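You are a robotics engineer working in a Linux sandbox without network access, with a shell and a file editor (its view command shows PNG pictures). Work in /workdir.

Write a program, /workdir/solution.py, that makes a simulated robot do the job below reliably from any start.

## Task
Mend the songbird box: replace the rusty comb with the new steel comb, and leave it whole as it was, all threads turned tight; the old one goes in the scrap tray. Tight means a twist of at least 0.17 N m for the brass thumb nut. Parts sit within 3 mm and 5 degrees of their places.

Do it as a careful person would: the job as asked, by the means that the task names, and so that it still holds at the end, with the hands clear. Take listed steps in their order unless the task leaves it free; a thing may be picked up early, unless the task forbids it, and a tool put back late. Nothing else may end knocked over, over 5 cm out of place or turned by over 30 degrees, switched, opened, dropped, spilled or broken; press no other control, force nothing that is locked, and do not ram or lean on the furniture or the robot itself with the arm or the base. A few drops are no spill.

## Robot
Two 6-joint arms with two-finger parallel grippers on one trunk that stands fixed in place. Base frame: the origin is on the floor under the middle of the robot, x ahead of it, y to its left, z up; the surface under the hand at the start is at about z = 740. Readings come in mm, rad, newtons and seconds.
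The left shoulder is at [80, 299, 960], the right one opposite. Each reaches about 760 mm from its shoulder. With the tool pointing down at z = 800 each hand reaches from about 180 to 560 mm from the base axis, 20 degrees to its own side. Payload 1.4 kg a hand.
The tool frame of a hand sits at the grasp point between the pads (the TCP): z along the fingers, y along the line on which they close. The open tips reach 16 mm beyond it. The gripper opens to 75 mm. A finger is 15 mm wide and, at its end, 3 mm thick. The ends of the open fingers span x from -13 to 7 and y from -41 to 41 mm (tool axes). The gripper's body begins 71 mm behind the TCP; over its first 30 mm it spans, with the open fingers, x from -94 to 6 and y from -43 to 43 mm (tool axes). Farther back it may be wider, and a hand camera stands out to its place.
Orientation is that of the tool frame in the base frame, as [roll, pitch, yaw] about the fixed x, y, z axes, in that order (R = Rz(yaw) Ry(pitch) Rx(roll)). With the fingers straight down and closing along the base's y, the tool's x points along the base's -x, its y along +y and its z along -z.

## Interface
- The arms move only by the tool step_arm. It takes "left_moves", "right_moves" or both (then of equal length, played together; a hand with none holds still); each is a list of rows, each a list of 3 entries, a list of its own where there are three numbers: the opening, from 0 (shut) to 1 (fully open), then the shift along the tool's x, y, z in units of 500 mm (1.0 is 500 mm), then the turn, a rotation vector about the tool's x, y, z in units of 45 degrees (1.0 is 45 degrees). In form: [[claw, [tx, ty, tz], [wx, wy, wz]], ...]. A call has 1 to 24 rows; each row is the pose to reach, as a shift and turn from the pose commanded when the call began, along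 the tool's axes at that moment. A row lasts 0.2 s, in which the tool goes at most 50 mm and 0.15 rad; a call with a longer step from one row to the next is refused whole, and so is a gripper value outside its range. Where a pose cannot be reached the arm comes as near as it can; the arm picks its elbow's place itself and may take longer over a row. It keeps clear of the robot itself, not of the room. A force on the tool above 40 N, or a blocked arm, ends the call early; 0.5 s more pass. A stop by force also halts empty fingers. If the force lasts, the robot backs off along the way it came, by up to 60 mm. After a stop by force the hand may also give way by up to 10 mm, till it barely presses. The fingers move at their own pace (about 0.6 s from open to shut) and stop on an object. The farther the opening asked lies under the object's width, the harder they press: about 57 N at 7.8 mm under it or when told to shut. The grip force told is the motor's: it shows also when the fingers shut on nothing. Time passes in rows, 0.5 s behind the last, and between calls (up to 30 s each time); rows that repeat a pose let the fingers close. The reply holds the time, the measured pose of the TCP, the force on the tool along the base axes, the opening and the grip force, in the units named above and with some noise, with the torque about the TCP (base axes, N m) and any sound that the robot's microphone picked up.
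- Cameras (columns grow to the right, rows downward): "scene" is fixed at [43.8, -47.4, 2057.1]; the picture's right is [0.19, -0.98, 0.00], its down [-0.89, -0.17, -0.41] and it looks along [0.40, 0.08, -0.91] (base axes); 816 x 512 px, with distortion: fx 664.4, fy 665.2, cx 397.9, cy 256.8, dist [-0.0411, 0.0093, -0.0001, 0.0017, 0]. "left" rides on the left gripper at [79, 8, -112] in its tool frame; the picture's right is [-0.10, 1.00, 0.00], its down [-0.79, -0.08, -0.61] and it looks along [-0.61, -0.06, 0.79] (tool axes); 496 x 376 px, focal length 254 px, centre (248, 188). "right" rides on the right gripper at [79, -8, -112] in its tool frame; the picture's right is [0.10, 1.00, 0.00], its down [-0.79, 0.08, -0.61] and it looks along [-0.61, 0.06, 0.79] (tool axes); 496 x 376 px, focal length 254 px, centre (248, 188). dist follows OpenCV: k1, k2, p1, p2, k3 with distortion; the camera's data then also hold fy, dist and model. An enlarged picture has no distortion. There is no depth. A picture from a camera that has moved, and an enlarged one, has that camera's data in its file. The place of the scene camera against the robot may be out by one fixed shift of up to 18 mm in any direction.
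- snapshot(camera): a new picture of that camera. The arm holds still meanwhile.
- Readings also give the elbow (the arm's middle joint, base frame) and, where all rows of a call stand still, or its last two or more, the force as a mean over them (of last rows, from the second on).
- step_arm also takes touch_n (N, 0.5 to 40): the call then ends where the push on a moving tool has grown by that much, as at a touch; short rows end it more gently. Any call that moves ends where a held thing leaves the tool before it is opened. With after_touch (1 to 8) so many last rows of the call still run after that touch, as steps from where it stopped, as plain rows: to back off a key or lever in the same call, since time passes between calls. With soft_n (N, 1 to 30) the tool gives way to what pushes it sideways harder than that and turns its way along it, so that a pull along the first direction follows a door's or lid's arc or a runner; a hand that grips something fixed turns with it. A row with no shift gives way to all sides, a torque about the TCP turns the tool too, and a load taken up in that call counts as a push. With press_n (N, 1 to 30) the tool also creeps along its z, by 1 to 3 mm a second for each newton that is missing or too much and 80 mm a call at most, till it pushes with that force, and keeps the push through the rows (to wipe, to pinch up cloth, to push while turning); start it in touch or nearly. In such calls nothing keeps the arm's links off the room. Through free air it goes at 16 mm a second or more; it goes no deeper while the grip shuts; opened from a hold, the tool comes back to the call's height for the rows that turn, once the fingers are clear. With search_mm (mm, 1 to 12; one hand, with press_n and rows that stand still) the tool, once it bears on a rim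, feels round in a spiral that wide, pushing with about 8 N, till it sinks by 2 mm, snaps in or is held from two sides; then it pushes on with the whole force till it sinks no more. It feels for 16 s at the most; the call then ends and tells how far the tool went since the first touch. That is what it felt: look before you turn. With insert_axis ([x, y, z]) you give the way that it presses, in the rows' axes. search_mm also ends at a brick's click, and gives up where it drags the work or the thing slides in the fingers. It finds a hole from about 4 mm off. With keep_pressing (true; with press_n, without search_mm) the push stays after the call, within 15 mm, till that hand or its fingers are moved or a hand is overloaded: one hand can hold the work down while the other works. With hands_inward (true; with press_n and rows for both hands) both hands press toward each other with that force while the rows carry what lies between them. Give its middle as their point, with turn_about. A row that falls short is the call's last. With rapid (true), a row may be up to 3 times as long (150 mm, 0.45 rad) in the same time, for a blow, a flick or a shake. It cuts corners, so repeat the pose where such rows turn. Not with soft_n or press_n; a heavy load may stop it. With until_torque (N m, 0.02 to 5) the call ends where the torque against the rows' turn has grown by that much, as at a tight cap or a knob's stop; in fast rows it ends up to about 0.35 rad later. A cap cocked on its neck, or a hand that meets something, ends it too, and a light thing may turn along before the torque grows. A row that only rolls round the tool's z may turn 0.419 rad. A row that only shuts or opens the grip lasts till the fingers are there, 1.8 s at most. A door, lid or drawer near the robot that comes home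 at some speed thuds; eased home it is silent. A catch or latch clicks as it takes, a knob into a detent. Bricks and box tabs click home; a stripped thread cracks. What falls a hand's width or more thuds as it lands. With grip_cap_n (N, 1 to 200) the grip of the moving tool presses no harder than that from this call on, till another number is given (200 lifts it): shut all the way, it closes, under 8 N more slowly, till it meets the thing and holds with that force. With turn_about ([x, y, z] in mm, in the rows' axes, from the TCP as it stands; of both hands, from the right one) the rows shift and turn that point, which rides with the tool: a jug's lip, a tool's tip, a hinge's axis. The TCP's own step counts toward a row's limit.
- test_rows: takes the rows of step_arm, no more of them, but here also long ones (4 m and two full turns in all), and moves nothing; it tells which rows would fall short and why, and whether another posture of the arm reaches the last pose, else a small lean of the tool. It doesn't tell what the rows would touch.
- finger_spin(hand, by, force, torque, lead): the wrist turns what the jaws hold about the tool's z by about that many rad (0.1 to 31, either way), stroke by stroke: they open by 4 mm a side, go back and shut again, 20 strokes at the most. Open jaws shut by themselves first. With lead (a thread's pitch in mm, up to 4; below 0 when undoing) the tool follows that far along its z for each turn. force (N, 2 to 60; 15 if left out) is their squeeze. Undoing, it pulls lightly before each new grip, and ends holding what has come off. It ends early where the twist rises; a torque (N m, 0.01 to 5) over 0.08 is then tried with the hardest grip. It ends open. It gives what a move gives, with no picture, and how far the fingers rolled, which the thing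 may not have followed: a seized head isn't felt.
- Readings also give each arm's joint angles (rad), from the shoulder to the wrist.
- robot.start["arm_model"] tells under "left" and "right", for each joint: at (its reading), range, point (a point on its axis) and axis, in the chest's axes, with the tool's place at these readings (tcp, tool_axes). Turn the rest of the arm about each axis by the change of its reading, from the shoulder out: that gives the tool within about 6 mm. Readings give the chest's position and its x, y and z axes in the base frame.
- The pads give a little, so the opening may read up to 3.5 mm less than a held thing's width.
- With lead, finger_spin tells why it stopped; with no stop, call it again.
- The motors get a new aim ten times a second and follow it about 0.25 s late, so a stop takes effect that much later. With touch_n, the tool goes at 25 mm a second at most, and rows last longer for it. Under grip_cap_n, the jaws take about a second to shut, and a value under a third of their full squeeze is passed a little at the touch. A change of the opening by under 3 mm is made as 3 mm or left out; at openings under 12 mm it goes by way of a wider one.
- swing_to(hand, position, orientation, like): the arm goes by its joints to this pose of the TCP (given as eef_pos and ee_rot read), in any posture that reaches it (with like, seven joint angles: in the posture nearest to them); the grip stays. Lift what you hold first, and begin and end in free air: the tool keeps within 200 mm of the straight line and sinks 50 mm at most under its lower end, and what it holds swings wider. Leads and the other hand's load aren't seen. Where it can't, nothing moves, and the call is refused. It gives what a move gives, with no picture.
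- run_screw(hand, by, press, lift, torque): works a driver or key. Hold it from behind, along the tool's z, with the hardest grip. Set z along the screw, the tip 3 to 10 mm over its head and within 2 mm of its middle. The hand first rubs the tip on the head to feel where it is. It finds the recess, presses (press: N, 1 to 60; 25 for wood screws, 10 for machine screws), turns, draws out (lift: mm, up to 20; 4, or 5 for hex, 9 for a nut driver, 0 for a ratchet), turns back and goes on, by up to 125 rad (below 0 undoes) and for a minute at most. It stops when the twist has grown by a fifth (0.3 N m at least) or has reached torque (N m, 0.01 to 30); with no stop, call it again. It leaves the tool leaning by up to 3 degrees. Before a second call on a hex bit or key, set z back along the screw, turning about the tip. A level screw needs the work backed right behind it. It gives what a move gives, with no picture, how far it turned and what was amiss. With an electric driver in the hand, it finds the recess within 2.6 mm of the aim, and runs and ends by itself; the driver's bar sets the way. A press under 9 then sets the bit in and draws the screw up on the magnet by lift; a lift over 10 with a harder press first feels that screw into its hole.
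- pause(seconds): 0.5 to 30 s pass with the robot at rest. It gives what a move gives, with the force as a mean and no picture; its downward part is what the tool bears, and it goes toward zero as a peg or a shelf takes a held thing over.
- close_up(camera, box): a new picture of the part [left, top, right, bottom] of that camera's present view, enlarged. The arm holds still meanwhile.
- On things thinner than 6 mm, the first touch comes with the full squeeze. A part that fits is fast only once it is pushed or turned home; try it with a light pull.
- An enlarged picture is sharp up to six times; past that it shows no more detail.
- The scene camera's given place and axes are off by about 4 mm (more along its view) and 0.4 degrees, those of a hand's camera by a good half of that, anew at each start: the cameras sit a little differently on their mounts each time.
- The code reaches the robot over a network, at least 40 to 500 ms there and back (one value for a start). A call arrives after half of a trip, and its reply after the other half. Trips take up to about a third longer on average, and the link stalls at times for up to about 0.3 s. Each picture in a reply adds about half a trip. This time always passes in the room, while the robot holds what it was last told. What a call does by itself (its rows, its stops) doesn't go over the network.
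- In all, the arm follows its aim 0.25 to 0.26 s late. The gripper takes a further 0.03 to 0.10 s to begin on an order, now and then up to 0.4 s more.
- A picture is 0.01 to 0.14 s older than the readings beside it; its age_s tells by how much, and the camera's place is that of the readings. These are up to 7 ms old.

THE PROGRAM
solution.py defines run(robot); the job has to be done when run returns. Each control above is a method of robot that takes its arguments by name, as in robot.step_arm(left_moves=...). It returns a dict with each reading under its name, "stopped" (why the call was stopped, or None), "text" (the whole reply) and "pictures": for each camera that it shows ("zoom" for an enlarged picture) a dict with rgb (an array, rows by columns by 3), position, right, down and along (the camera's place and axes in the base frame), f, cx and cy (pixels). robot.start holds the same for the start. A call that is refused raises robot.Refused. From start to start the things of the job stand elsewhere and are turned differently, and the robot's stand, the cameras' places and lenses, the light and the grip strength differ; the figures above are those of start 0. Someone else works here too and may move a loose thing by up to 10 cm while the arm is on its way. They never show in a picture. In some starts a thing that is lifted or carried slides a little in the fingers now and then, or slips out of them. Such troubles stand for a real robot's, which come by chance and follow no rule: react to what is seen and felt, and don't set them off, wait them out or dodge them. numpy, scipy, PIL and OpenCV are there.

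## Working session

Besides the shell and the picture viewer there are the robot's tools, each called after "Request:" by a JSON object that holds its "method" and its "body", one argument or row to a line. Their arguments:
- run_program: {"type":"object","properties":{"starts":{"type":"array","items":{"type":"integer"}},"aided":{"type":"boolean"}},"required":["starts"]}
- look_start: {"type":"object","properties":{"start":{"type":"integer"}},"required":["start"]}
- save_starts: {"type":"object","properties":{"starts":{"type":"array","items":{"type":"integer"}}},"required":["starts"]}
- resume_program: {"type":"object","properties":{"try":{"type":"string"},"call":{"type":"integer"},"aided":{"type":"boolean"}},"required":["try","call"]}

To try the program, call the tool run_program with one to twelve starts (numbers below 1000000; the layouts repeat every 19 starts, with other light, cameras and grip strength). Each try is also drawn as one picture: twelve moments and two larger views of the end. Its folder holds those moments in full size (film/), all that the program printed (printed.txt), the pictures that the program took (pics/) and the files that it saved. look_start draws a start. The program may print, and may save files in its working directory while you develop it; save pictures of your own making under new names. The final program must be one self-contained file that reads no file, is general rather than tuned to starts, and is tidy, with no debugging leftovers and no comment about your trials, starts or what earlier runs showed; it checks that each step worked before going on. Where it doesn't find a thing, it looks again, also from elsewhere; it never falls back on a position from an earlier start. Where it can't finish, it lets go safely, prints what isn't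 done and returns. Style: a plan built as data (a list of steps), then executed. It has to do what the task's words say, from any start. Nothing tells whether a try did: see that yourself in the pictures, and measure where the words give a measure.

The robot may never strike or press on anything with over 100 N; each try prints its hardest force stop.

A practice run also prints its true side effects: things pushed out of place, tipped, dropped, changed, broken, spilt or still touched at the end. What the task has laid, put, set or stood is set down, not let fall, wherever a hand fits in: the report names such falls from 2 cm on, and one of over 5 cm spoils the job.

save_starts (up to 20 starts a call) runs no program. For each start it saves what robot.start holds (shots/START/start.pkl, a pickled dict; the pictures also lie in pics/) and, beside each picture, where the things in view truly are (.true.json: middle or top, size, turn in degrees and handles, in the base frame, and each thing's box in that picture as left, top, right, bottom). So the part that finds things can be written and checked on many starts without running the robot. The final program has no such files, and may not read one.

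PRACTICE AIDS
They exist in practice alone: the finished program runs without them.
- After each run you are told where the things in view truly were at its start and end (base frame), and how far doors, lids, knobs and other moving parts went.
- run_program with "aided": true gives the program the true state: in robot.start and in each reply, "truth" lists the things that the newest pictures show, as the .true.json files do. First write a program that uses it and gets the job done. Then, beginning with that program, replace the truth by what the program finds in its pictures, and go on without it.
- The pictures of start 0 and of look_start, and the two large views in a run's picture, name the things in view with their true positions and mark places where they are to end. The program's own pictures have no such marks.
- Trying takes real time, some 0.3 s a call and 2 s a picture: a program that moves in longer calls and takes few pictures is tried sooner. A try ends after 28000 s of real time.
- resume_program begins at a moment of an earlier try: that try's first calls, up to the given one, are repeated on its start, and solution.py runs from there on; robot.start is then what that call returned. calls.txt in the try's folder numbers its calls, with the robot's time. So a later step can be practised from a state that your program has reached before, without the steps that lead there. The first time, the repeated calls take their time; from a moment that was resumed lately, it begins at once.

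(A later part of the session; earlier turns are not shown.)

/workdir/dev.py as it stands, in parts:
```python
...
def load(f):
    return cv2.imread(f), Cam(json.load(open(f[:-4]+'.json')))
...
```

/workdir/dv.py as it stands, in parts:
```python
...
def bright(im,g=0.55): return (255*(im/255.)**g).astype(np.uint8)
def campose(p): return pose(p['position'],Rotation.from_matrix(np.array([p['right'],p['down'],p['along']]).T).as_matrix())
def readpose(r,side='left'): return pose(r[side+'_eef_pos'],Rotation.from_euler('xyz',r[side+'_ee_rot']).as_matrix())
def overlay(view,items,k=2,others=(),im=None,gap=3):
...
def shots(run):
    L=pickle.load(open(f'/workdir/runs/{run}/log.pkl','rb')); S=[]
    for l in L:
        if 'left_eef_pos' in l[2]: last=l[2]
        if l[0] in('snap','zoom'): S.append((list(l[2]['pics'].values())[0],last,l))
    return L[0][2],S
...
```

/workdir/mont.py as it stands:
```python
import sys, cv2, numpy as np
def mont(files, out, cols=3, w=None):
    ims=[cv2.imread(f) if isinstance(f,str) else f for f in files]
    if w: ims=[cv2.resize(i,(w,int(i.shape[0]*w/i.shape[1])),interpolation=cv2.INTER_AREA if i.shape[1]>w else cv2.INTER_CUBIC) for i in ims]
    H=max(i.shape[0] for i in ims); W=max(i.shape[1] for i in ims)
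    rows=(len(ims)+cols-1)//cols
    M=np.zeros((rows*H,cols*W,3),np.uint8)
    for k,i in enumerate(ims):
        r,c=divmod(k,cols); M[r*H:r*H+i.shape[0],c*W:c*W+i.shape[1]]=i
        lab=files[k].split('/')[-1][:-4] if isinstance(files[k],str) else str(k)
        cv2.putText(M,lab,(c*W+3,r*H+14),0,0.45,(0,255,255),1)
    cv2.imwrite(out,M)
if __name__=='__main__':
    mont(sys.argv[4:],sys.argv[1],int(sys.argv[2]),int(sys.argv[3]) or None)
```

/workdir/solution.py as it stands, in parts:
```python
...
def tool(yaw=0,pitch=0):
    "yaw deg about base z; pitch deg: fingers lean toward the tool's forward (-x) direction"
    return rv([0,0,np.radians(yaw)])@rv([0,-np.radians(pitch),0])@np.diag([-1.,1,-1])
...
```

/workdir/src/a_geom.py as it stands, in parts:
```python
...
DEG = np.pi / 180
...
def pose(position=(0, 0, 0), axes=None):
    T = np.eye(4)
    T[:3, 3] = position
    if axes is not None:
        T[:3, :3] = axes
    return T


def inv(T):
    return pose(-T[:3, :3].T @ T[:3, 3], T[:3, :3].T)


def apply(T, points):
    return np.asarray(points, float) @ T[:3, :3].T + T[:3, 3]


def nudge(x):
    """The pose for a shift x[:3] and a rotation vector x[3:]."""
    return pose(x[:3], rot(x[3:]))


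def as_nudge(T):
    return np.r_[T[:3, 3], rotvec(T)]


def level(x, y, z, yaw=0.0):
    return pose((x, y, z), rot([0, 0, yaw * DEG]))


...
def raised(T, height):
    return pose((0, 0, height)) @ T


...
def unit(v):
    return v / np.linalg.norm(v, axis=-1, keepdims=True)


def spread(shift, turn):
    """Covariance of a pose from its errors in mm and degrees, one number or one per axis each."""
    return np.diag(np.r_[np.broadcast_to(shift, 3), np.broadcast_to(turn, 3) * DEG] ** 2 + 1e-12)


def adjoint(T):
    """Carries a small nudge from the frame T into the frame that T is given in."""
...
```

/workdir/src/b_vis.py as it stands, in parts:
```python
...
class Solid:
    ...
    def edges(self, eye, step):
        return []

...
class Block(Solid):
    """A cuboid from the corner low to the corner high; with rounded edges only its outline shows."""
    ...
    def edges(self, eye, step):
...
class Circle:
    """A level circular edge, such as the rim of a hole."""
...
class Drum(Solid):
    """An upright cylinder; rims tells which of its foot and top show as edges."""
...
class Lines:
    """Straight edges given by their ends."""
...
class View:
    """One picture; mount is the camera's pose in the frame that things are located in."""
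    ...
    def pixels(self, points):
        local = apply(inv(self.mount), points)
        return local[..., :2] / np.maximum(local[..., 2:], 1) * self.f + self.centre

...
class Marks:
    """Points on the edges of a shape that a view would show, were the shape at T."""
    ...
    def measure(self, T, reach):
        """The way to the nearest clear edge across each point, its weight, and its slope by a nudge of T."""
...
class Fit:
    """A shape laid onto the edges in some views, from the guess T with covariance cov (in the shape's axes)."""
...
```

```bash
cd /workdir
cat >> dv.py <<'EOF'
def paramfit(data,make,par,free,rounds=(4,3,2,2),pose_sigma=(5,3),show=True,par_sigma=3):
    """data: list of (view,key,arg,others); poses dict key->T given as par['_T']; make(par,arg)->shape"""
    from scipy.spatial import cKDTree
    Ts=par['_T']; keys=list(Ts); T0=dict(Ts); p0=np.array([par[k] for k in free],float)
    def dense(view,shape,T,step):
        eye=apply(inv(T),view.mount[:3,3])
        return [e[0] for part in shape for e in part.edges(eye,step)]
    for reach in rounds:
        Js=[];offs=[];ws=[]
        for view,key,arg,others in data:
            T=Ts[key]; shape=make(par,arg); m=Marks(view,shape,T,others,3)
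            if len(m.points)<3: continue
            off,w,rates=m.measure(T,reach)
            J=np.zeros((len(off),len(free)+6*len(keys))); i=len(free)+6*keys.index(key); J[:,i:i+6]=rates
            px=view.pixels(apply(T,m.points))
            def dist(shape):
                E=dense(view,shape,T,0.1); out=np.zeros(len(px))
                for e in np.unique(m.edge_of):
                    if e>=len(E): continue
                    sel=m.edge_of==e; u=view.pixels(apply(T,E[e])); nn=cKDTree(u).query(px[sel])[1]
                    out[sel]=((u[nn]-px[sel])*m.normal[sel]).sum(1)
                return out
            d0=dist(shape)
            for j,k in enumerate(free):
                J[:,j]=np.clip((dist(make({**par,k:par[k]+0.1},arg))-d0)/0.1,-40,40)
            Js.append(J);offs.append(off);ws.append(w)
        J=np.vstack(Js);off=np.concatenate(offs);w0=np.concatenate(ws)
        P=np.r_[np.full(len(free),1/par_sigma**2),np.tile(np.diag(np.linalg.inv(spread(*pose_sigma))),len(keys))]
        away=np.r_[[par[k] for k in free]-p0,np.concatenate([as_nudge(inv(T0[k])@Ts[k]) for k in keys])]
        x=np.zeros(J.shape[1])
        for _ in range(8):
            miss=off-J@x; w=0.3*w0/(1+(miss/(0.35*reach))**2)**2
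            I=J.T@(J*w[:,None])+np.diag(P); x=np.linalg.solve(I,J.T@(w*off)-P*away)
        for j,k in enumerate(free): par[k]+=x[j]
        for i,k in enumerate(keys): Ts[k]=Ts[k]@nudge(x[len(free)+6*i:len(free)+6*i+6])
    sd=np.sqrt(np.diag(np.linalg.inv(I)))
    if show: print('share',round((w0*np.exp(-(miss/0.8)**2)).mean(),2),' '.join(f'{k}={par[k]:.2f}({sd[j]:.2f})' for j,k in enumerate(free)))
    return par
EOF
cat > fing2.py <<'EOF'
from dv import *
def make(p,w):
    E=[]
    for s in(-1,1):
        f=lambda x,y,z:(x,s*(w/2+y),z)
        E+=[(f(7,p['t0'],15),f(7,p['tD'],p['zD'])),(f(7,p['tD'],p['zD']),f(7,p['tE'],-50))]
        if w>40: E+=[(f(7,0,p['zA']),f(p['xB'],0,p['zA'])),(f(p['xB2'],0,p['zA']-1),f(p['xM'],0,-8)),(f(p['xM2'],0,-10),f(p['xG'],0,-33))]
    return [Lines(*E)]
par=dict(t0=2.5,tD=6,zD=-10,tE=25,zA=14.3,xB=-2.6,xB2=-3,xM=-17,xM2=-18,xG=-34,_T={})
data=[]
for run in ('005_start0','005_start1','005_start4','005_start9'):
    st,S=shots(run); M=inv(readpose(S[0][1]))@campose(S[0][0])
    print(run,M[:3,3])
    vs=[(View(p,M),r['left_gripper_width']) for p,r,_ in S[:8]]
    F=Fit([vs[2][0]],make(par,vs[2][1]),np.eye(4),spread(2.5,0.3)); 
    F=Fit([vs[3][0]],make(par,vs[3][1]),F.T,spread(1,0.3)); print(F.T[:3,3],F.share)
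    par['_T'][run]=F.T
    data+=[(v,run,w,()) for v,w in vs]
paramfit(data,make,par,['t0','tD','zD','tE','zA','xB2','xM','xM2','xG'],rounds=(8,6,4,3,2,2,2),pose_sigma=(2,0.3))
for k,T in par['_T'].items(): print(k,as_nudge(T)/[1,1,1,DEG,DEG,DEG])
mont([overlay(v,[(make(par,w),par['_T'][k])],k=1) for v,k,w,_ in (data[0],data[1],data[3],data[11],data[19],data[27])],'v/a.png',3)
EOF
python3 fing2.py
```

```text
005_start0 [  79.53    8.48 -110.81]
[0.59 2.86 1.33] 0.30734161833559415
005_start1 [  79.79    7.73 -111.27]
[ 0.07 -0.35  1.62] 0.29253497810171214
005_start4 [  79.17    7.17 -111.26]
[ 1.17 -0.89 -0.6 ] 0.29743603076799596
005_start9 [  79.54    8.08 -111.42]
[1.47 0.11 2.15] 0.3049088927631959
share 0.63 t0=2.51(0.17) tD=7.71(0.06) zD=-13.91(0.87) tE=22.83(0.38) zA=12.89(0.85) xB2=-4.94(0.22) xM=-21.21(0.72) xM2=-21.19(0.55) xG=-34.57(0.61)
005_start0 [ 0.78  2.59  1.24 -0.12  0.15 -0.08]
005_start1 [ 0.2  -0.62  1.88 -0.05  0.19 -0.04]
005_start4 [ 1.31 -1.15 -0.97 -0.18 -0.05 -0.07]
005_start9 [ 1.53 -0.12  2.12 -0.04  0.16  0.25]
```

View /workdir/v/a.png

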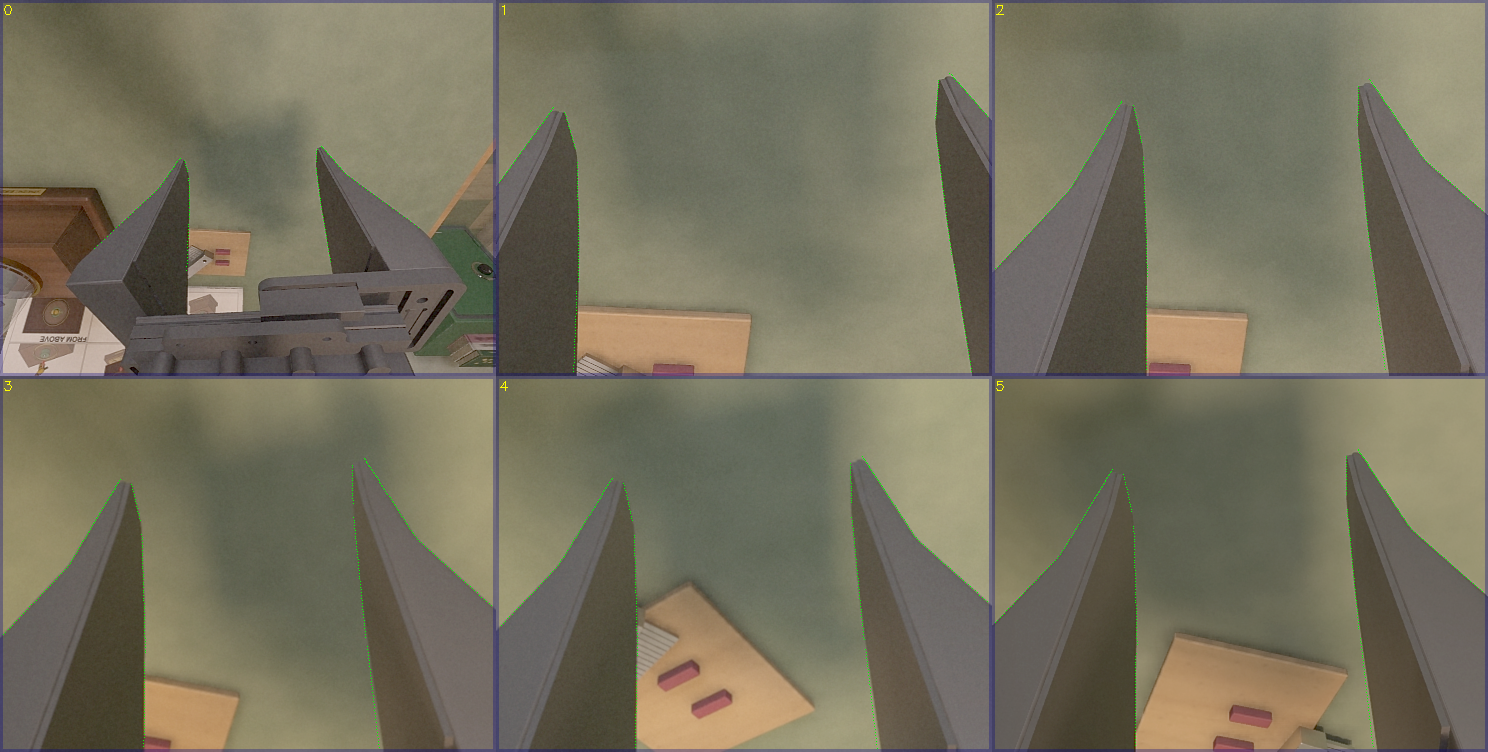

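```bash
cd /workdir; cat > fing2.py <<'EOF'
from dv import *
def make(p,w):
    E=[]
    for s in(-1,1):
        f=lambda x,y,z:(x,s*(w/2+y),z)
        E+=[(f(p['x0'],p['t0'],14),f(p['xD'],p['tD'],-11)),(f(p['xD2'],p['tD2'],-17),f(p['xE'],p['tE'],-48))]
        if w>40: E+=[(f(5,0,p['zA']),f(-2,0,p['zB'])),(f(p['xB2'],0,12),f(p['xM'],0,-8)),(f(p['xM2'],0,-10),f(p['xG'],0,-33))]
        E+=[(f(7,0.4,p['zT']),f(7,2,p['zT']))]
    return [Lines(*E)]
par=dict(x0=7,t0=2.5,xD=7,tD=7.2,xD2=7,tD2=9,xE=7,tE=22,zA=13,zB=13,xB2=-4.9,xM=-21.2,xM2=-22,xG=-34.5,zT=14,_T={})
T0={'0':[0.78,2.59,1.24],'1':[0.2,-0.62,1.88],'4':[1.31,-1.15,-0.97],'9':[1.53,-0.12,2.12]}
data=[]
for run in ('005_start0','005_start1','005_start4','005_start9'):
    st,S=shots(run); M=inv(readpose(S[0][1]))@campose(S[0][0])
    vs=[(View(p,M),r['left_gripper_width']) for p,r,_ in S[:8]]
    par['_T'][run]=pose(T0[run[-1]])
    data+=[(v,run,w,()) for v,w in vs]
paramfit(data,make,par,[k for k in par if k!='_T'],rounds=(6,4,3,3,2,2,2,2),pose_sigma=(2,0.3))
for k,T in par['_T'].items(): print(k,as_nudge(T)/[1,1,1,DEG,DEG,DEG])
O=[]
for d in glob.glob('shots/*'):
    st=pickle.load(open(d+'/start.pkl','rb'))
    for side in('left','right'):
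        p=st['pictures'][side]; M=inv(readpose(st,side))@campose(p)
        F=Fit([View(p,M)],make(par,st[side+'_gripper_width']),np.eye(4),spread(2.5,0.2))
        O.append(np.r_[F.T[:3,3],F.share])
O=np.array(O); print(np.median(O[::2],0),np.median(O[1::2],0),O.mean(0),O.std(0))
mont([overlay(v,[(make(par,w),par['_T'][k])],k=3)[150:520,300:1200] for v,k,w,_ in (data[3],data[5],data[19],data[27])],'v/a.png',2)
EOF
python3 fing2.py
```

```text
share 0.64 x0=7.26(0.69) t0=2.60(0.19) xD=6.97(0.69) tD=7.24(0.19) xD2=7.18(0.70) tD2=8.90(0.39) xE=6.84(0.75) tE=22.15(0.44) zA=12.99(0.83) zB=12.95(0.81) xB2=-4.86(0.92) xM=-21.29(0.92) xM2=-21.26(0.82) xG=-34.64(0.86) zT=13.40(1.46)
005_start0 [ 0.71  2.6   1.15 -0.12  0.03 -0.08]
005_start1 [ 0.13 -0.61  1.78 -0.05  0.07 -0.04]
005_start4 [ 1.25 -1.15 -1.07 -0.18 -0.14 -0.07]
005_start9 [ 1.46 -0.12  2.01 -0.04  0.03  0.27]
[-1.05  0.12  2.4   0.78] [-1.31  0.3   1.35  0.81] [-1.17  0.12  2.05  0.79] [1.96 1.38 2.18 0.05]
```

View /workdir/v/a.png

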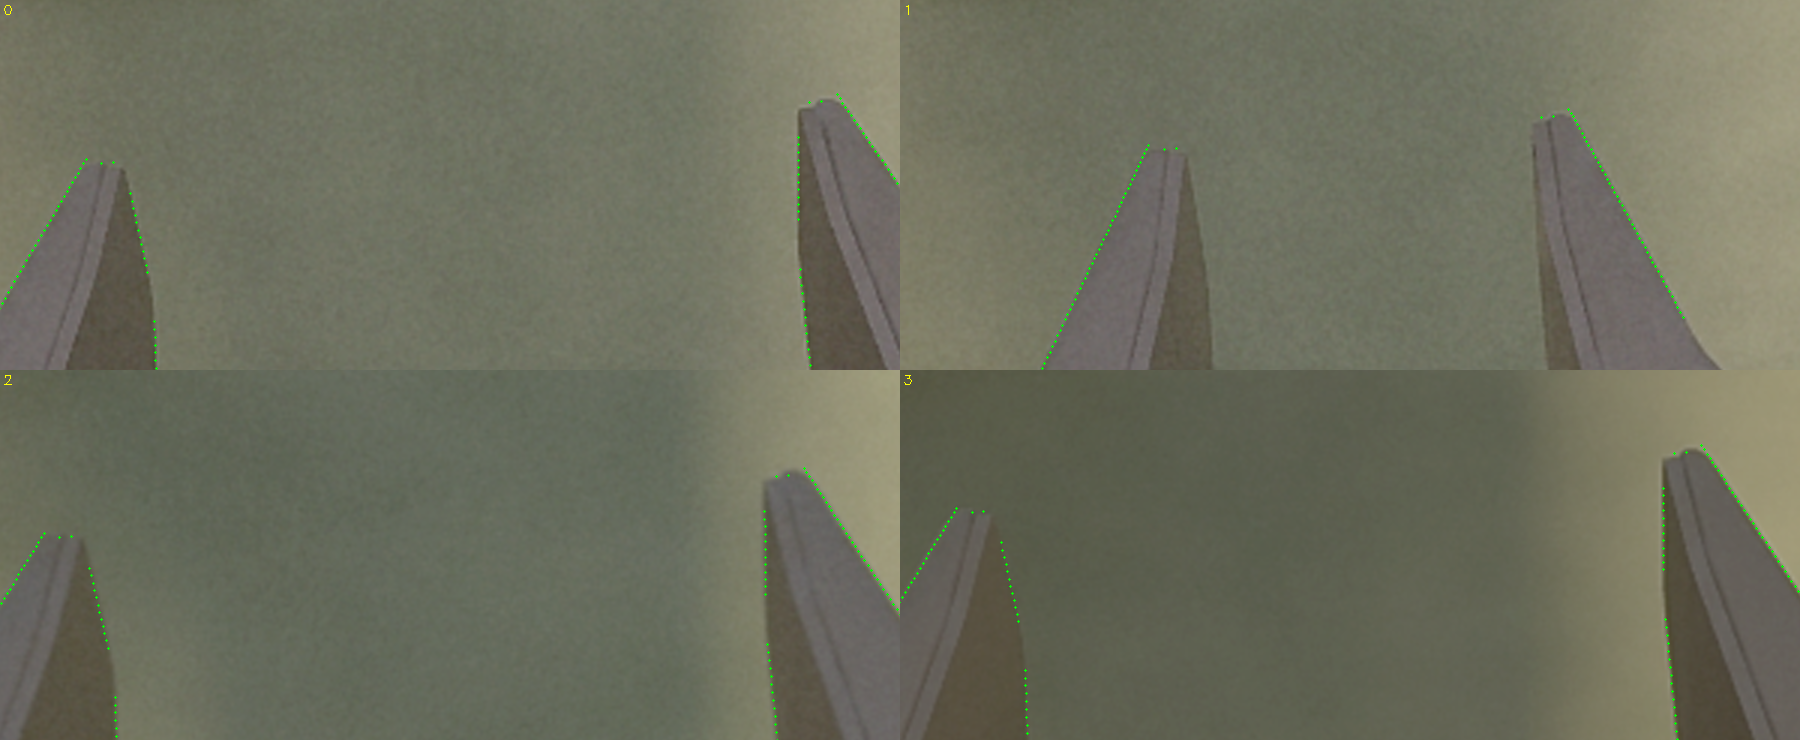

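```bash
cd /workdir
cat > src/c_hand.py <<'EOF'
# ---------------------------------------------------------------- the arm

TABLE = 740.0
FULL_OPENING = 75.0
TIP = 15.5
JOINTS = [0, 1, 3, 4, 5, 6]
FINGER_EDGES = np.array([
    [(6.0, 2.6, 16), (5.8, 7.2, -9)], [(6.0, 8.9, -15), (5.6, 22.1, -46)], [(5.8, 0.4, 15.4), (5.8, 2, 15.4)],
    [(3.8, 0, 15), (-3.2, 0, 15)], [(-6.1, 0, 14), (-22.5, 0, -6)], [(-22.5, 0, -8), (-35.8, 0, -31)]])
FINGER_BODIES = [
    np.array([(6, 0, 15.4), (6, 2.6, 15.4), (-5, 0, 15), (-5, 2.6, 15), (6, 8, -12), (6, 0, -12), (-24, 0, -8),
              (-24, 8, -12)]),
    np.array([(6, 8, -12), (6, 0, -12), (-23, 0, -7), (-62, 0, -75), (6, 0, -64), (6, 26, -52), (6, 26, -64),
              (-62, 26, -75)])]


def gripper_bodies(width):
    """Corners of convex bodies that cover what the hand's camera sees of its own gripper."""
    bodies = [(body + [0, width / 2, 0]) * [1, side, 1] for body in FINGER_BODIES for side in (-1, 1)]
    slide = [(x, width / 2 + y, z) for x in (7, -20) for y in (-37, 28) for z in (-61, -85)]
    rail = [(7, y, z) for y in (-47, 47) for z in (-70, -125)]
    return bodies + [np.array(slide), np.array(rail)]


def finger_outline(width):
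    return [Lines(*[(ends + [0, width / 2, 0]) * [1, side, 1] for ends in FINGER_EDGES for side in (-1, 1)])]


class Trouble(Exception):
    """A step did not work."""


class Kinematics:
    def __init__(self, model, chest):
        self.at, self.limits = np.array(model["at"])[JOINTS], np.array(model["range"])[JOINTS]
        self.points = np.array(model["point"])[JOINTS] + chest
        self.axes = unit(np.array(model["axis"])[JOINTS])
        self.tool = pose(np.add(model["tcp"], chest), Rotation.from_matrix(np.transpose(model["tool_axes"])).as_matrix())
        self.limits[2, 0] = 0.25

    def forward(self, q):
        """The tool's pose, and its nudges (in its own axes) per radian of each joint."""
        T, points, axes = np.eye(4), [], []
        for point, axis, turn in zip(self.points, self.axes, rot(self.axes * (q - self.at)[:, None])):
            points.append(apply(T, point))
            axes.append(T[:3, :3] @ axis)
            T = T @ pose(point - turn @ point, turn)
        T, axes = T @ self.tool, np.array(axes)
        return T, np.hstack([np.cross(axes, T[:3, 3] - points) @ T[:3, :3], axes @ T[:3, :3]]).T

    def inverse(self, T):
        """Joint angles for the pose T, and by how many mm they miss it."""
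        q = np.array([0, 0.5, 1.3, 0.9, 1.57, 0])
        scale = np.array([1, 1, 1, 200, 200, 200])
        for _ in range(40):
            now, rates = self.forward(q)
            miss, rates = as_nudge(inv(now) @ T) * scale, rates * scale[:, None]
            if np.linalg.norm(miss) < 0.05:
                break
            step = np.linalg.solve(rates.T @ rates + 25 * np.eye(6), rates.T @ miss)
            q = np.clip(q + step * min(1, 0.4 / np.abs(step).max()), *self.limits.T)
        return q, np.linalg.norm(miss)

    def room(self, T):
        """Radians left to the nearest joint limit at the pose T; below zero where it is out of reach."""
        q, miss = self.inverse(T)
        gaps = np.minimum(q - self.limits[:, 0], self.limits[:, 1] - q) * [1, 1, 0.5, 1, 1, 1]
        return gaps.min() if miss < 0.3 else -miss / 200


class Calibration:
    """A Kalman filter for where the hand truly is beside its readings, and for where the box stands.

    Each joint has an offset that varies smoothly with its angle and its load. What that leaves
    unexplained is a local error, which is forgotten as the hand moves away.
    """

    LOCAL = spread(0.9, 0.2)

    def __init__(self, kinematics):
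        self.kinematics, self.box = kinematics, np.eye(4)
        joint = np.array([[0.8, 1.5, 1.5, 1.5, 1.5, 4.0], [0.5, 1, 1, 1, 0.7, 0.4], [0.5, 1, 1, 1, 0.7, 0.4],
                          [0, 4, 8, 12, 8, 0]]).ravel() * DEG
        self.x = np.zeros(42)
        self.P = np.diag(np.r_[joint ** 2, np.diag(self.LOCAL), np.diag(spread((1.5, 3, 1.5), 0.3)), np.zeros(6)])
        self.last = None

    def place_box(self, T, shift, turn):
        self.box = T
        self.P[36:], self.P[:, 36:] = 0, 0
        self.P[36:, 36:] = spread((shift, shift, 0.3), (0.03, 0.03, turn))

    def features(self, q):
        T, rates = self.kinematics.forward(q)
        load = -T[2, :3] @ (rates[:3] + np.cross(rates[3:].T, [-40, 0, -120]).T) / 1000
        swing = q - [0.2, 0.5, 1.4, 1.0, 1.57, 0]
        terms = (np.ones(6), np.sin(swing), np.cos(swing) - 1, load - [0, 0.42, 0.3, 0.05, 0, 0])
        return T, rates, np.hstack([np.diag(term) for term in terms])

    def error(self, q):
        """The true pose of the hand in the frame of its reading."""
        T, _, features = self.features(q)
        return inv(T) @ self.kinematics.forward(q + features @ self.x[:24])[0] @ nudge(self.x[24:30] + self.x[30:36])

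    def rates(self, q):
        _, rates, features = self.features(q)
        return np.hstack([rates @ features, np.eye(6), np.eye(6), np.zeros((6, 6))])

    def moved(self, reading):
        if self.last is not None:
            step = as_nudge(inv(self.last) @ reading)
            keep = np.exp(-(np.linalg.norm(step[:3]) + 150 * np.linalg.norm(step[3:])) / 250)
            self.x[24:30] *= keep
            self.P[24:30] *= keep
            self.P[:, 24:30] *= keep
            self.P[24:30, 24:30] += (1 - keep ** 2) * self.LOCAL
        self.last = reading

    def doubt(self, q, T):
        """Covariance, in its own axes, of a thing fixed in the room that the hand has at T."""
        H = adjoint(inv(T)) @ self.rates(q)
        return H @ self.P @ H.T

    def expect(self, q, reading, seat):
        """Pose in the hand's frame, covariance and slope of what sits at seat on the box."""
        T = inv(reading @ self.error(q)) @ self.box @ seat
        H = -adjoint(inv(T)) @ self.rates(q)
        H[:, 36:] = adjoint(inv(seat))
        return T, H @ self.P @ H.T + adjoint(inv(T)) @ spread(0.25, 0.08) @ adjoint(inv(T)).T, H

    def learn(self, fit, H):
        """Takes over a fit that began from what expect gave."""
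        gain = self.P @ H.T @ fit.prior
        self.x += gain @ as_nudge(inv(fit.guess) @ fit.T)
        self.P -= gain @ (np.linalg.inv(fit.prior) - fit.cov) @ gain.T
        self.box = self.box @ nudge(self.x[36:])
        self.x[36:] = 0


class Arm:
    """One arm, moved and measured in true coordinates."""

    def __init__(self, robot, side):
        self.robot, self.side = robot, side
        self.kinematics = Kinematics(robot.start["arm_model"][side], np.array(robot.start["chest position"]))
        self.calibration = Calibration(self.kinematics)
        self.take(robot.start)
        self.aim, self.opening = self.reading, self.width
        self.mount = inv(self.reading) @ camera_pose(robot.start["pictures"][side])

    def take(self, reply):
        get = lambda name: reply[f"{self.side}_{name}"]
        self.reply, self.text, self.stopped = reply, reply["text"], reply["stopped"]
        self.reading = pose(get("eef_pos"), Rotation.from_euler("xyz", get("ee_rot")).as_matrix())
        self.q, self.width = np.array(get("joint angles"))[JOINTS], get("gripper_width")
        self.force = np.array(reply.get(f"{self.side}_mean force", get("contact_force")))
        self.calibration.moved(self.reading)

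    @property
    def T(self):
        return self.reading @ self.calibration.error(self.q)

    def as_read(self, T):
        """The reading at which the hand is truly at T."""
        reading = T @ inv(self.calibration.error(self.q))
        for _ in range(2):
            reading = T @ inv(self.calibration.error(self.kinematics.inverse(reading)[0]))
        return reading

    def room(self, T):
        return self.kinematics.room(self.as_read(T))

    def send(self, aims, **options):
        """Plays the aims, one a row. After a stop or a pressing call the aim is where the hand is."""
        rows = []
        for aim in aims:
            x = as_nudge(inv(self.aim) @ aim)
            rows.append([min(1.0, self.opening / FULL_OPENING), list(x[:3] / 500), list(x[3:] / (45 * DEG))])
        self.take(self.robot.step_arm(**{f"{self.side}_moves": rows}, **options))
        self.aim = self.reading if self.stopped or "press_n" in options or "soft_n" in options else aims[-1]

    def glide(self, goals, pace=30.0, rest=1, **options):
        """Runs straight through the goals (as read), pace mm a row."""
        aims, last = [], self.aim
        for goal in goals:
            x = as_nudge(inv(last) @ goal)
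            n = int(max(np.linalg.norm(x[:3]) / pace, np.linalg.norm(x[3:]) / min(0.13, pace / 150))) + 1
            aims += [last @ nudge(x * (k + 1) / n) for k in range(n)]
            last = goal
        aims += [last] * rest
        for first in range(0, len(aims), 24):
            self.send(aims[first:first + 24], **options)
            if self.stopped:
                break

    def go(self, *goals, **options):
        self.glide([self.as_read(goal) for goal in goals], **options)

    def settle(self, goal, within=0.6, tries=5):
        """Creeps to the goal against the joints' friction."""
        wanted = self.as_read(goal)
        for _ in range(tries):
            miss = as_nudge(inv(self.reading) @ wanted)
            if np.linalg.norm(miss[:3]) < within:
                break
            self.send([self.aim @ nudge(0.6 * miss)] * 2)

    def set_opening(self, width, **options):
        self.opening = width
        self.send([self.aim] * 3, **options)

    def view(self, box=None, bare=False):
        """A picture from the hand's camera, or an enlarged part of it, in the hand's frame."""
        if box is None:
            picture = self.robot.snapshot(camera=self.side)["pictures"][self.side]
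        else:
            picture = self.robot.close_up(camera=self.side, box=[int(round(v)) for v in box])["pictures"]["zoom"]
        return View(picture, self.mount, () if bare else gripper_bodies(self.width))


def camera_pose(picture):
    axes = np.transpose([picture["right"], picture["down"], picture["along"]])
    return pose(picture["position"], Rotation.from_matrix(axes).as_matrix())


EOF
cat > src/z_dev.py <<'EOF'
import pickle, os, sys, time, traceback
np.set_printoptions(precision=2,suppress=True,linewidth=170)
class Rec:
    "dev only: logs every call"
    def __init__(s,robot):
        s.r=robot; s.start=robot.start; s.Refused=robot.Refused; s.L=[('start',{},s.strip(robot.start),None)]; s.n=0; s.f=open('dbg.txt','w')
    def strip(s,r):
        d={k:v for k,v in r.items() if k!='pictures'}; d['pics']=r.get('pictures',{}); return d
    def __getattr__(s,name):
        def call(**kw):
            r=getattr(s.r,name)(**kw); s.n+=1; s.L.append((name if name not in('snapshot','close_up') else 'snap',kw,s.strip(r),None))
            if 'left_eef_pos' in r:
                extra=[l for l in r['text'].split('\n') if not l.startswith(('left_','right_','chest','t:','left joints','right joints'))]
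                o={k:v for k,v in kw.items() if not k.endswith('_moves')}
                s.log(f"#{s.n} {name} {len(kw.get('left_moves',kw.get('right_moves',[])))} {o} t={r['t']} p={r['left_eef_pos']} F={r.get('left_mean force',r['left_contact_force'])} Tz={r['left_ft_torque'][2]} w={r['left_gripper_width']} g={r['left_finger_force']} {r['stopped'] or ''} {' | '.join(extra)}")
            else: s.log(f'#{s.n} {name} {kw}')
            return r
        return call
    def log(s,*a): print(*a,file=s.f,flush=True)
    def save(s): pickle.dump(s.L,open('log.pkl','wb'))
EOF
cat > e3.py <<'EOF'
BASE=[Block((-64,-93,0),(64,93,26),4)]
COVER=[Block((-53,-82,26),(53,82,94)),Drum(0,0,94,97,42,sides=False)]
KNOB=[Drum(0,0,176,190,8,rims=(False,True))]
def calibrate(a):
    a.set_opening(45); a.set_opening(45)
    vs=[a.view(bare=True),a.view([160,120,336,253],bare=True)]
    F=Fit(vs[:1],finger_outline(a.width),np.eye(4),spread(2.5,0.2))
    F=Fit(vs,finger_outline(a.width),F.T,spread(1.5,0.2))
    a.robot.log('mount',as_nudge(F.T),F.share); a.mount=inv(F.T)@a.mount
def fix(a,shape,views=None,others=()):
    views=views or [a.view()]
    T,cov,H=a.calibration.expect(a.q,a.reading,np.eye(4))
    F=Fit(views,shape,T,cov,others)
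    a.robot.log('fix',round(F.share,2),F.count,as_nudge(inv(F.guess)@F.T)/[1,1,1,DEG,DEG,DEG],np.sqrt(np.diag(cov))/[1,1,1,DEG,DEG,DEG])
    if F.share>0.4: a.calibration.learn(F,H)
    return F
def aimed(b,yaw,pitch,dist):
    H=tool((0,0,0),yaw,pitch); R=H[:3,:3]
    return pose(np.array(b)-dist*(R@np.array([-0.42,-0.06,0.9]))-R@[79,8,-112],R)
def grasp_at(p,yaw,pitch,offset=(0,0,0)):
    return tool(p,yaw,pitch)@pose(-np.array(offset,float))
def run(robot):
    robot=Rec(robot)
    try: body(robot)
    finally: robot.save()
def body(robot):
    a=Arm(robot,'left'); C=a.calibration
    b=[x for x in robot.start['truth'] if x['name']=='songbird box'][0]['centre']
    C.place_box(level(b[0],b[1],740),0.5,0.2)
    a.go(tool((330,400,1000)),tool((330,480,900))); calibrate(a); a.set_opening(0)
    a.go(tool((330,400,1000)))
    for y,p,d in ((0,10,340),(-40,15,320),(0,35,320),(0,20,300)):
        a.go(aimed([b[0],b[1],800],y,p,d)); fix(a,BASE+COVER+KNOB)
    a.set_opening(40)
    K=apply(C.box,(0,0,183))
    G=grasp_at(K,0,30,(0,0,7))
    a.go(G@pose((0,0,-50))); fix(a,BASE+COVER+KNOB); a.view([160,60,336,193])
    a.go(G,pace=12); a.settle(G); a.view([160,120,336,253])
    a.set_opening(0,grip_cap_n=30); a.set_opening(0); a.view()
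    a.go(raised(G,15),pace=5); a.view()
    a.go(raised(G,70),pace=15); a.view()
    P=pose((350-b[0],430-b[1],0))@G
    a.go(raised(P,70)); a.go(raised(P,-94+12)); a.view()
    a.go(raised(P,-94-8),touch_n=5,pace=4,rest=0); a.view()
    a.set_opening(40); a.view()
    a.go(a.T@pose((0,0,-40))); a.view()
    a.go(raised(a.T,130)); a.set_opening(0)
    for y,p,d in ((0,20,260),(-50,15,240),(0,45,220),(0,10,200)):
        a.go(aimed([b[0],b[1],860],y,p,d)); fix(a,BASE+COVER)
        v=a.view(); u=v.pixels(apply(inv(a.T)@C.box,(0,0,125))); a.view([u[0]-50,u[1]-38,u[0]+50,u[1]+38])
    pickle.dump(dict(mount=a.mount,cal=C.__dict__|dict(kinematics=None)),open('state.pkl','wb'))
EOF
cat src/[a-y]_*.py src/z_dev.py e3.py > solution.py
```

```text
(no output)
```

Request:
{"method": "run_program", "body": {
  "starts": [0],
  "aided": true
}}

```text
start 0: the program ran to its end; ended at 65 s after 58 calls; force stops 0; side effects: none; picture: runs/006_start0/film.png
truly, at the start (base frame, mm): songbird box middle [530.0, 190.0, 800.0], turned -90.0 degrees; steel comb middle [621.0, 390.0, 752.0], turned -130.0 degrees; walnut cover middle [530.0, 190.0, 808.0], turned -90.0 degrees; clear dome middle [530.0, 190.0, 882.0], turned -90.0 degrees; yellow bird middle [530.0, 194.0, 871.0], turned -90.0 degrees; scrap tray top [592.0, -16.0, 744.0], turned -95.0 degrees; scrap tray middle [592.0, -16.0, 751.0], turned -95.0 degrees
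truly, at the end (base frame, mm): songbird box middle [530.0, 190.0, 800.0], turned -90.0 degrees; steel comb middle [621.0, 390.0, 752.0], turned -130.0 degrees; walnut cover middle [530.0, 190.0, 808.0], turned -90.0 degrees; clear dome middle [354.0, 436.0, 788.0], turned -90.0 degrees; yellow bird middle [530.0, 194.0, 871.0], turned -90.0 degrees; scrap tray top [592.0, -16.0, 744.0], turned -95.0 degrees; scrap tray middle [592.0, -16.0, 751.0], turned -95.0 degrees; songbird leaflet middle [809.0, 266.0, 873.0], turned -92.0 degrees; spares board middle [611.0, 437.0, 746.0], turned -94.0 degrees
```

```bash
cd /workdir; cut -c1-210 runs/006_start0/dbg.txt | grep -v snapshot; cat > lastpics.py <<'EOF'
import sys
from dv import *
run=sys.argv[1]; sel=eval(sys.argv[2]); cols=int(sys.argv[3]) if len(sys.argv)>3 else 4
st,S=shots(run)
idx=list(range(len(S)))
idx=idx[sel] if isinstance(sel,slice) else [idx[i] for i in sel]
ims=[]
for i in idx:
    im=bright(S[i][0]['rgb'][:,:,::-1]).copy(); cv2.putText(im,f'pic {i}',(40,14),0,0.5,(255,255,255),1); ims.append(im)
mont(ims,'v/a.png',cols,int(sys.argv[4]) if len(sys.argv)>4 else None); print(len(S))
EOF
python3 lastpics.py 006_start0 "[8,9,11,13,14,19,21,23,25]" 3
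```

```text
#1 step_arm 11 {} t=2.8 p=[329.8, 481.2, 901.4] F=[0.4, -0.9, 1.1] Tz=-0.02 w=75.1 g=0.1  
#2 step_arm 3 {} t=4.3 p=[330.2, 480.8, 901.3] F=[-0.65, -0.92, 0.3] Tz=0.02 w=45.1 g=0.0  
#3 step_arm 3 {} t=5.6 p=[330.2, 480.8, 901.3] F=[-0.38, -0.63, 0.35] Tz=0.03 w=45.1 g=0.0  
#5 close_up {'camera': 'left', 'box': [160, 120, 336, 253]}
mount [ 1.64  2.49 -0.97 -0.    0.   -0.  ] 0.8326267455495706
#6 step_arm 3 {} t=7.8 p=[330.8, 480.5, 900.7] F=[2.21, 1.08, 0.67] Tz=0.0 w=0.0 g=33.0  
#7 step_arm 6 {} t=9.7 p=[330.3, 401.0, 997.7] F=[0.8, 1.1, 0.6] Tz=0.0 w=0.0 g=33.8  
#8 step_arm 9 {} t=12.2 p=[431.5, 202.0, 981.2] F=[-1.9, 0.6, -1.0] Tz=-0.08 w=0.0 g=33.3  
fix 0.73 341 [-6.34 -2.71 -5.71  1.37  0.97 -6.63] [18.86 13.87 15.66  1.76  2.64  4.05]
#10 step_arm 8 {} t=14.9 p=[463.5, 262.4, 953.0] F=[3.5, -1.0, 1.3] Tz=0.06 w=0.0 g=33.3  
fix 0.67 423 [ 1.24 -1.95  0.42 -0.16  0.14  0.09] [3.24 2.64 1.6  0.51 0.48 0.52]
#12 step_arm 7 {} t=17.3 p=[385.1, 204.7, 909.6] F=[0.0, -0.4, 0.3] Tz=-0.03 w=0.0 g=33.3  
fix 0.75 373 [ 1.41 -0.46 -3.22  0.27  0.13 -0.17] [9.23 2.67 9.35 0.47 1.32 0.36]
#14 step_arm 4 {} t=19.2 p=[431.2, 203.7, 928.8] F=[-3.5, 0.9, -1.7] Tz=0.02 w=0.0 g=33.9  
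fix 0.75 391 [ 0.24  1.18 -0.07  0.04  0.01  0.16] [1.57 1.07 1.26 0.26 0.3  0.26]
#16 step_arm 3 {} t=21.0 p=[431.5, 203.5, 929.0] F=[-0.63, -0.04, 0.12] Tz=0.02 w=40.0 g=0.1  
#17 step_arm 4 {} t=22.5 p=[502.1, 190.8, 969.4] F=[-6.4, 1.8, -2.9] Tz=-0.03 w=40.0 g=0.1  
fix 0.54 200 [-1.76  0.16 -0.65  0.02  0.22 -0.02] [2.96 1.38 2.06 0.24 0.41 0.26]
#19 close_up {'camera': 'left', 'box': [160, 60, 336, 193]}
#20 step_arm 6 {} t=25.0 p=[526.4, 191.6, 927.6] F=[0.2, -0.8, 0.7] Tz=0.0 w=40.0 g=0.1  
#21 step_arm 2 {} t=26.1 p=[526.9, 192.0, 927.5] F=[-1.0, 0.8, 1.1] Tz=0.03 w=40.0 g=0.2  
#22 step_arm 2 {} t=27.2 p=[526.9, 192.1, 924.9] F=[-2.0, -0.1, -0.8] Tz=-0.01 w=40.0 g=0.0  
#23 step_arm 2 {} t=28.2 p=[527.1, 192.2, 925.0] F=[-1.1, 0.0, 0.3] Tz=0.01 w=40.0 g=0.0  
#24 close_up {'camera': 'left', 'box': [160, 120, 336, 253]}
#25 step_arm 3 {'grip_cap_n': 30} t=30.8 p=[528.8, 192.4, 926.6] F=[-0.03, -0.32, 0.58] Tz=0.04 w=17.0 g=28.5  
#26 step_arm 3 {} t=32.1 p=[528.8, 192.4, 926.6] F=[-0.03, -0.62, 0.86] Tz=0.06 w=17.0 g=28.2  
#28 step_arm 5 {} t=34.1 p=[524.1, 193.2, 934.0] F=[-0.6, 0.3, -1.2] Tz=0.01 w=17.0 g=28.1  
#30 step_arm 5 {} t=36.1 p=[525.5, 192.9, 992.2] F=[-0.8, 0.6, -1.4] Tz=0.02 w=17.0 g=28.5  
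#32 step_arm 11 {} t=39.2 p=[349.3, 434.7, 990.3] F=[0.9, 1.0, 0.6] Tz=-0.01 w=17.0 g=28.7  
#33 step_arm 7 {} t=41.3 p=[348.1, 433.8, 843.3] F=[0.7, 0.4, -0.3] Tz=0.0 w=17.0 g=28.6  
#35 step_arm 5 {'touch_n': 5} t=43.4 p=[352.2, 434.9, 833.3] F=[0.8, 0.9, -0.9] Tz=-0.04 w=17.0 g=28.4 stopped in row 5 (left hand): the force on the tool changed by as much as was asked; the commanded pose now
#37 step_arm 3 {} t=45.5 p=[352.1, 434.8, 833.3] F=[-0.02, 0.23, -0.57] Tz=-0.05 w=40.0 g=0.1  
#39 step_arm 3 {} t=47.1 p=[327.1, 432.4, 865.7] F=[1.2, -0.2, -0.9] Tz=0.01 w=40.0 g=0.0  
#41 step_arm 6 {} t=49.3 p=[324.0, 430.9, 993.2] F=[-0.9, -0.8, -1.8] Tz=0.03 w=40.0 g=0.1  
#42 step_arm 3 {} t=51.8 p=[324.6, 431.3, 995.4] F=[-0.33, -0.49, -0.42] Tz=-0.01 w=0.0 g=34.4  
#43 step_arm 10 {} t=54.5 p=[458.3, 200.1, 961.6] F=[-2.2, 1.8, -0.7] Tz=-0.02 w=0.0 g=33.7  
fix 0.71 358 [ 0.31 -0.96 -0.07 -0.01 -0.04 -0.14] [1.55 1.54 1.21 0.28 0.28 0.29]
#46 close_up {'camera': 'left', 'box': [195, 97, 295, 173]}
#47 step_arm 8 {} t=57.7 p=[504.5, 229.1, 953.1] F=[-2.0, 0.6, -0.5] Tz=0.02 w=0.0 g=34.0  
fix 0.61 369 [ 0.94  0.91  0.22  0.08 -0.06  0.17] [2.01 1.6  1.75 0.32 0.36 0.31]
#50 close_up {'camera': 'left', 'box': [199, 96, 299, 172]}
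#51 step_arm 9 {} t=61.1 p=[459.9, 197.1, 905.2] F=[1.4, 1.2, -0.1] Tz=-0.02 w=0.0 g=33.6  
fix 0.62 330 [-0.81  0.44 -0.56  0.14  0.23 -0.05] [2.12 1.42 1.46 0.28 0.41 0.27]
#54 close_up {'camera': 'left', 'box': [196, 101, 296, 177]}
#55 step_arm 6 {} t=63.9 p=[509.2, 195.5, 927.3] F=[-2.2, 0.3, -0.8] Tz=0.04 w=0.0 g=33.0  
fix 0.66 380 [ 0.56  0.28 -0.77 -0.01  0.21  0.07] [1.77 1.14 1.6  0.26 0.32 0.24]
#58 close_up {'camera': 'left', 'box': [197, 99, 297, 175]}
28
```

View /workdir/v/a.png

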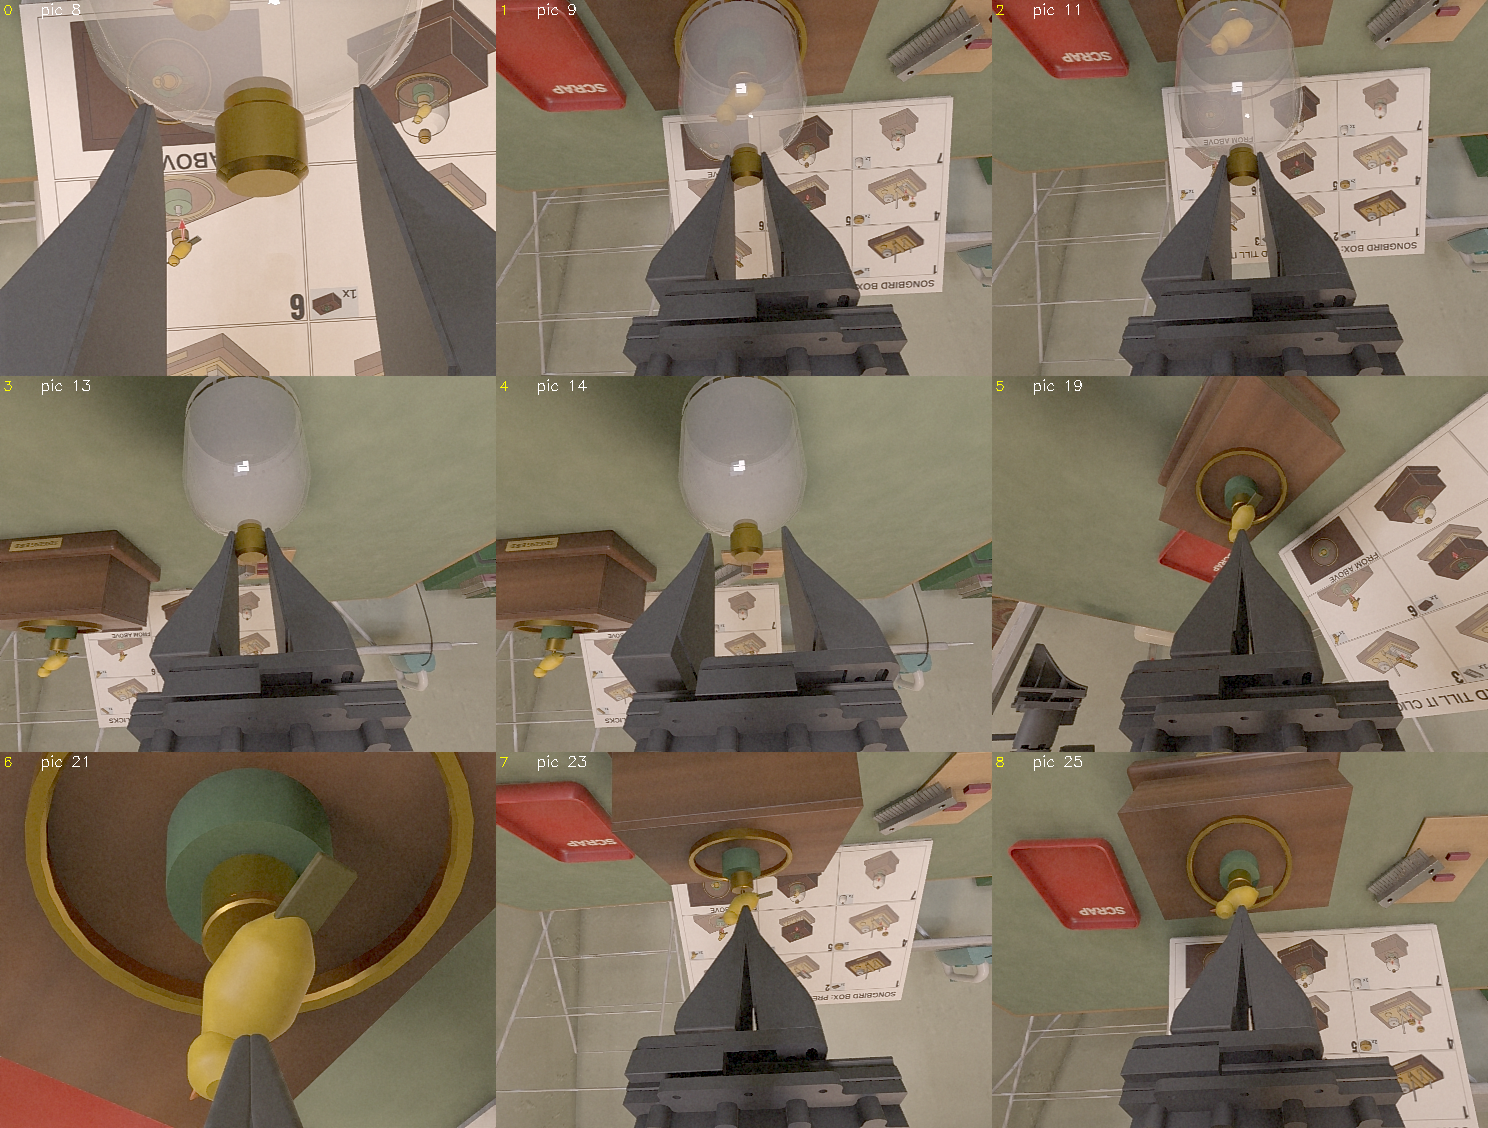

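```bash
cd /workdir; grep '#35' runs/006_start0/dbg.txt | cut -c100-; python3 - <<'EOF'
from dv import *
st,S=shots('006_start0')
state=pickle.load(open('runs/006_start0/state.pkl','rb')); M=state['mount']
def BOX(p,_): return [Block((-64,-93,0),(64,93,26),p['rnd']),Block((-53,-82,26),(53,82,94)),Drum(0,0,94,p['rz'],p['rr'],sides=False),Circle(0,0,p['rz'],p['ri']),Drum(0,0,94,110,p['br']),Drum(0,0,111,p['sz'],p['sr'])]
par=dict(rnd=4,rz=97,rr=42,ri=39,br=15,sz=123,sr=9,_T={})
data=[]
for i in (17,20,23,26)[:0]: pass
print([ (i,s[0]['f']) for i,s in enumerate(S) if i>15])
for i in (16,19,22,25):
    p,r,_=S[i]; v=View(p,M,gripper_bodies(r['left_gripper_width'])); z=View(S[i+2][0],M,gripper_bodies(0))
    T=inv(readpose(r)@pose((0,0,0),rot([0,0,-6.5*DEG])))@level(530,190,740); A=adjoint(inv(T)@pose((0,0,-100)))
    F=Fit([v],BOX(par,0)[:3],T,A@spread(4,1.5)@A.T); par['_T'][i]=F.T; data+=[(v,i,0,()),(z,i,0,())]
paramfit(data,BOX,par,['rnd','rz','rr','ri','br','sz','sr'],rounds=(8,6,4,3,2,2))
ims=[overlay(v,[(BOX(par,0),par['_T'][k])],k=2) for v,k,_,_ in data[1::2]]
mont(ims,'v/a.png',2)
pickle.dump((data,par),open('v/bird.pkl','wb'))
EOF
```

```text
8.4 stopped in row 5 (left hand): the force on the tool changed by as much as was asked; the commanded pose now lies on the row's line, as far along as the tool got stopped in row 5 (left hand): the force on the tool changed by as much as was asked; the commanded pose now lies on the row's line, as far along as the tool got
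[(16, 253.8), (17, 253.8), (18, 1255.4), (19, 253.8), (20, 253.8), (21, 1255.4), (22, 253.8), (23, 253.8), (24, 1255.4), (25, 253.8), (26, 253.8), (27, 1255.4)]
share 0.62 rnd=5.06(0.70) rz=98.95(0.04) rr=39.70(0.04) ri=39.25(0.03) br=16.11(0.02) sz=123.39(0.05) sr=9.58(0.02)
```

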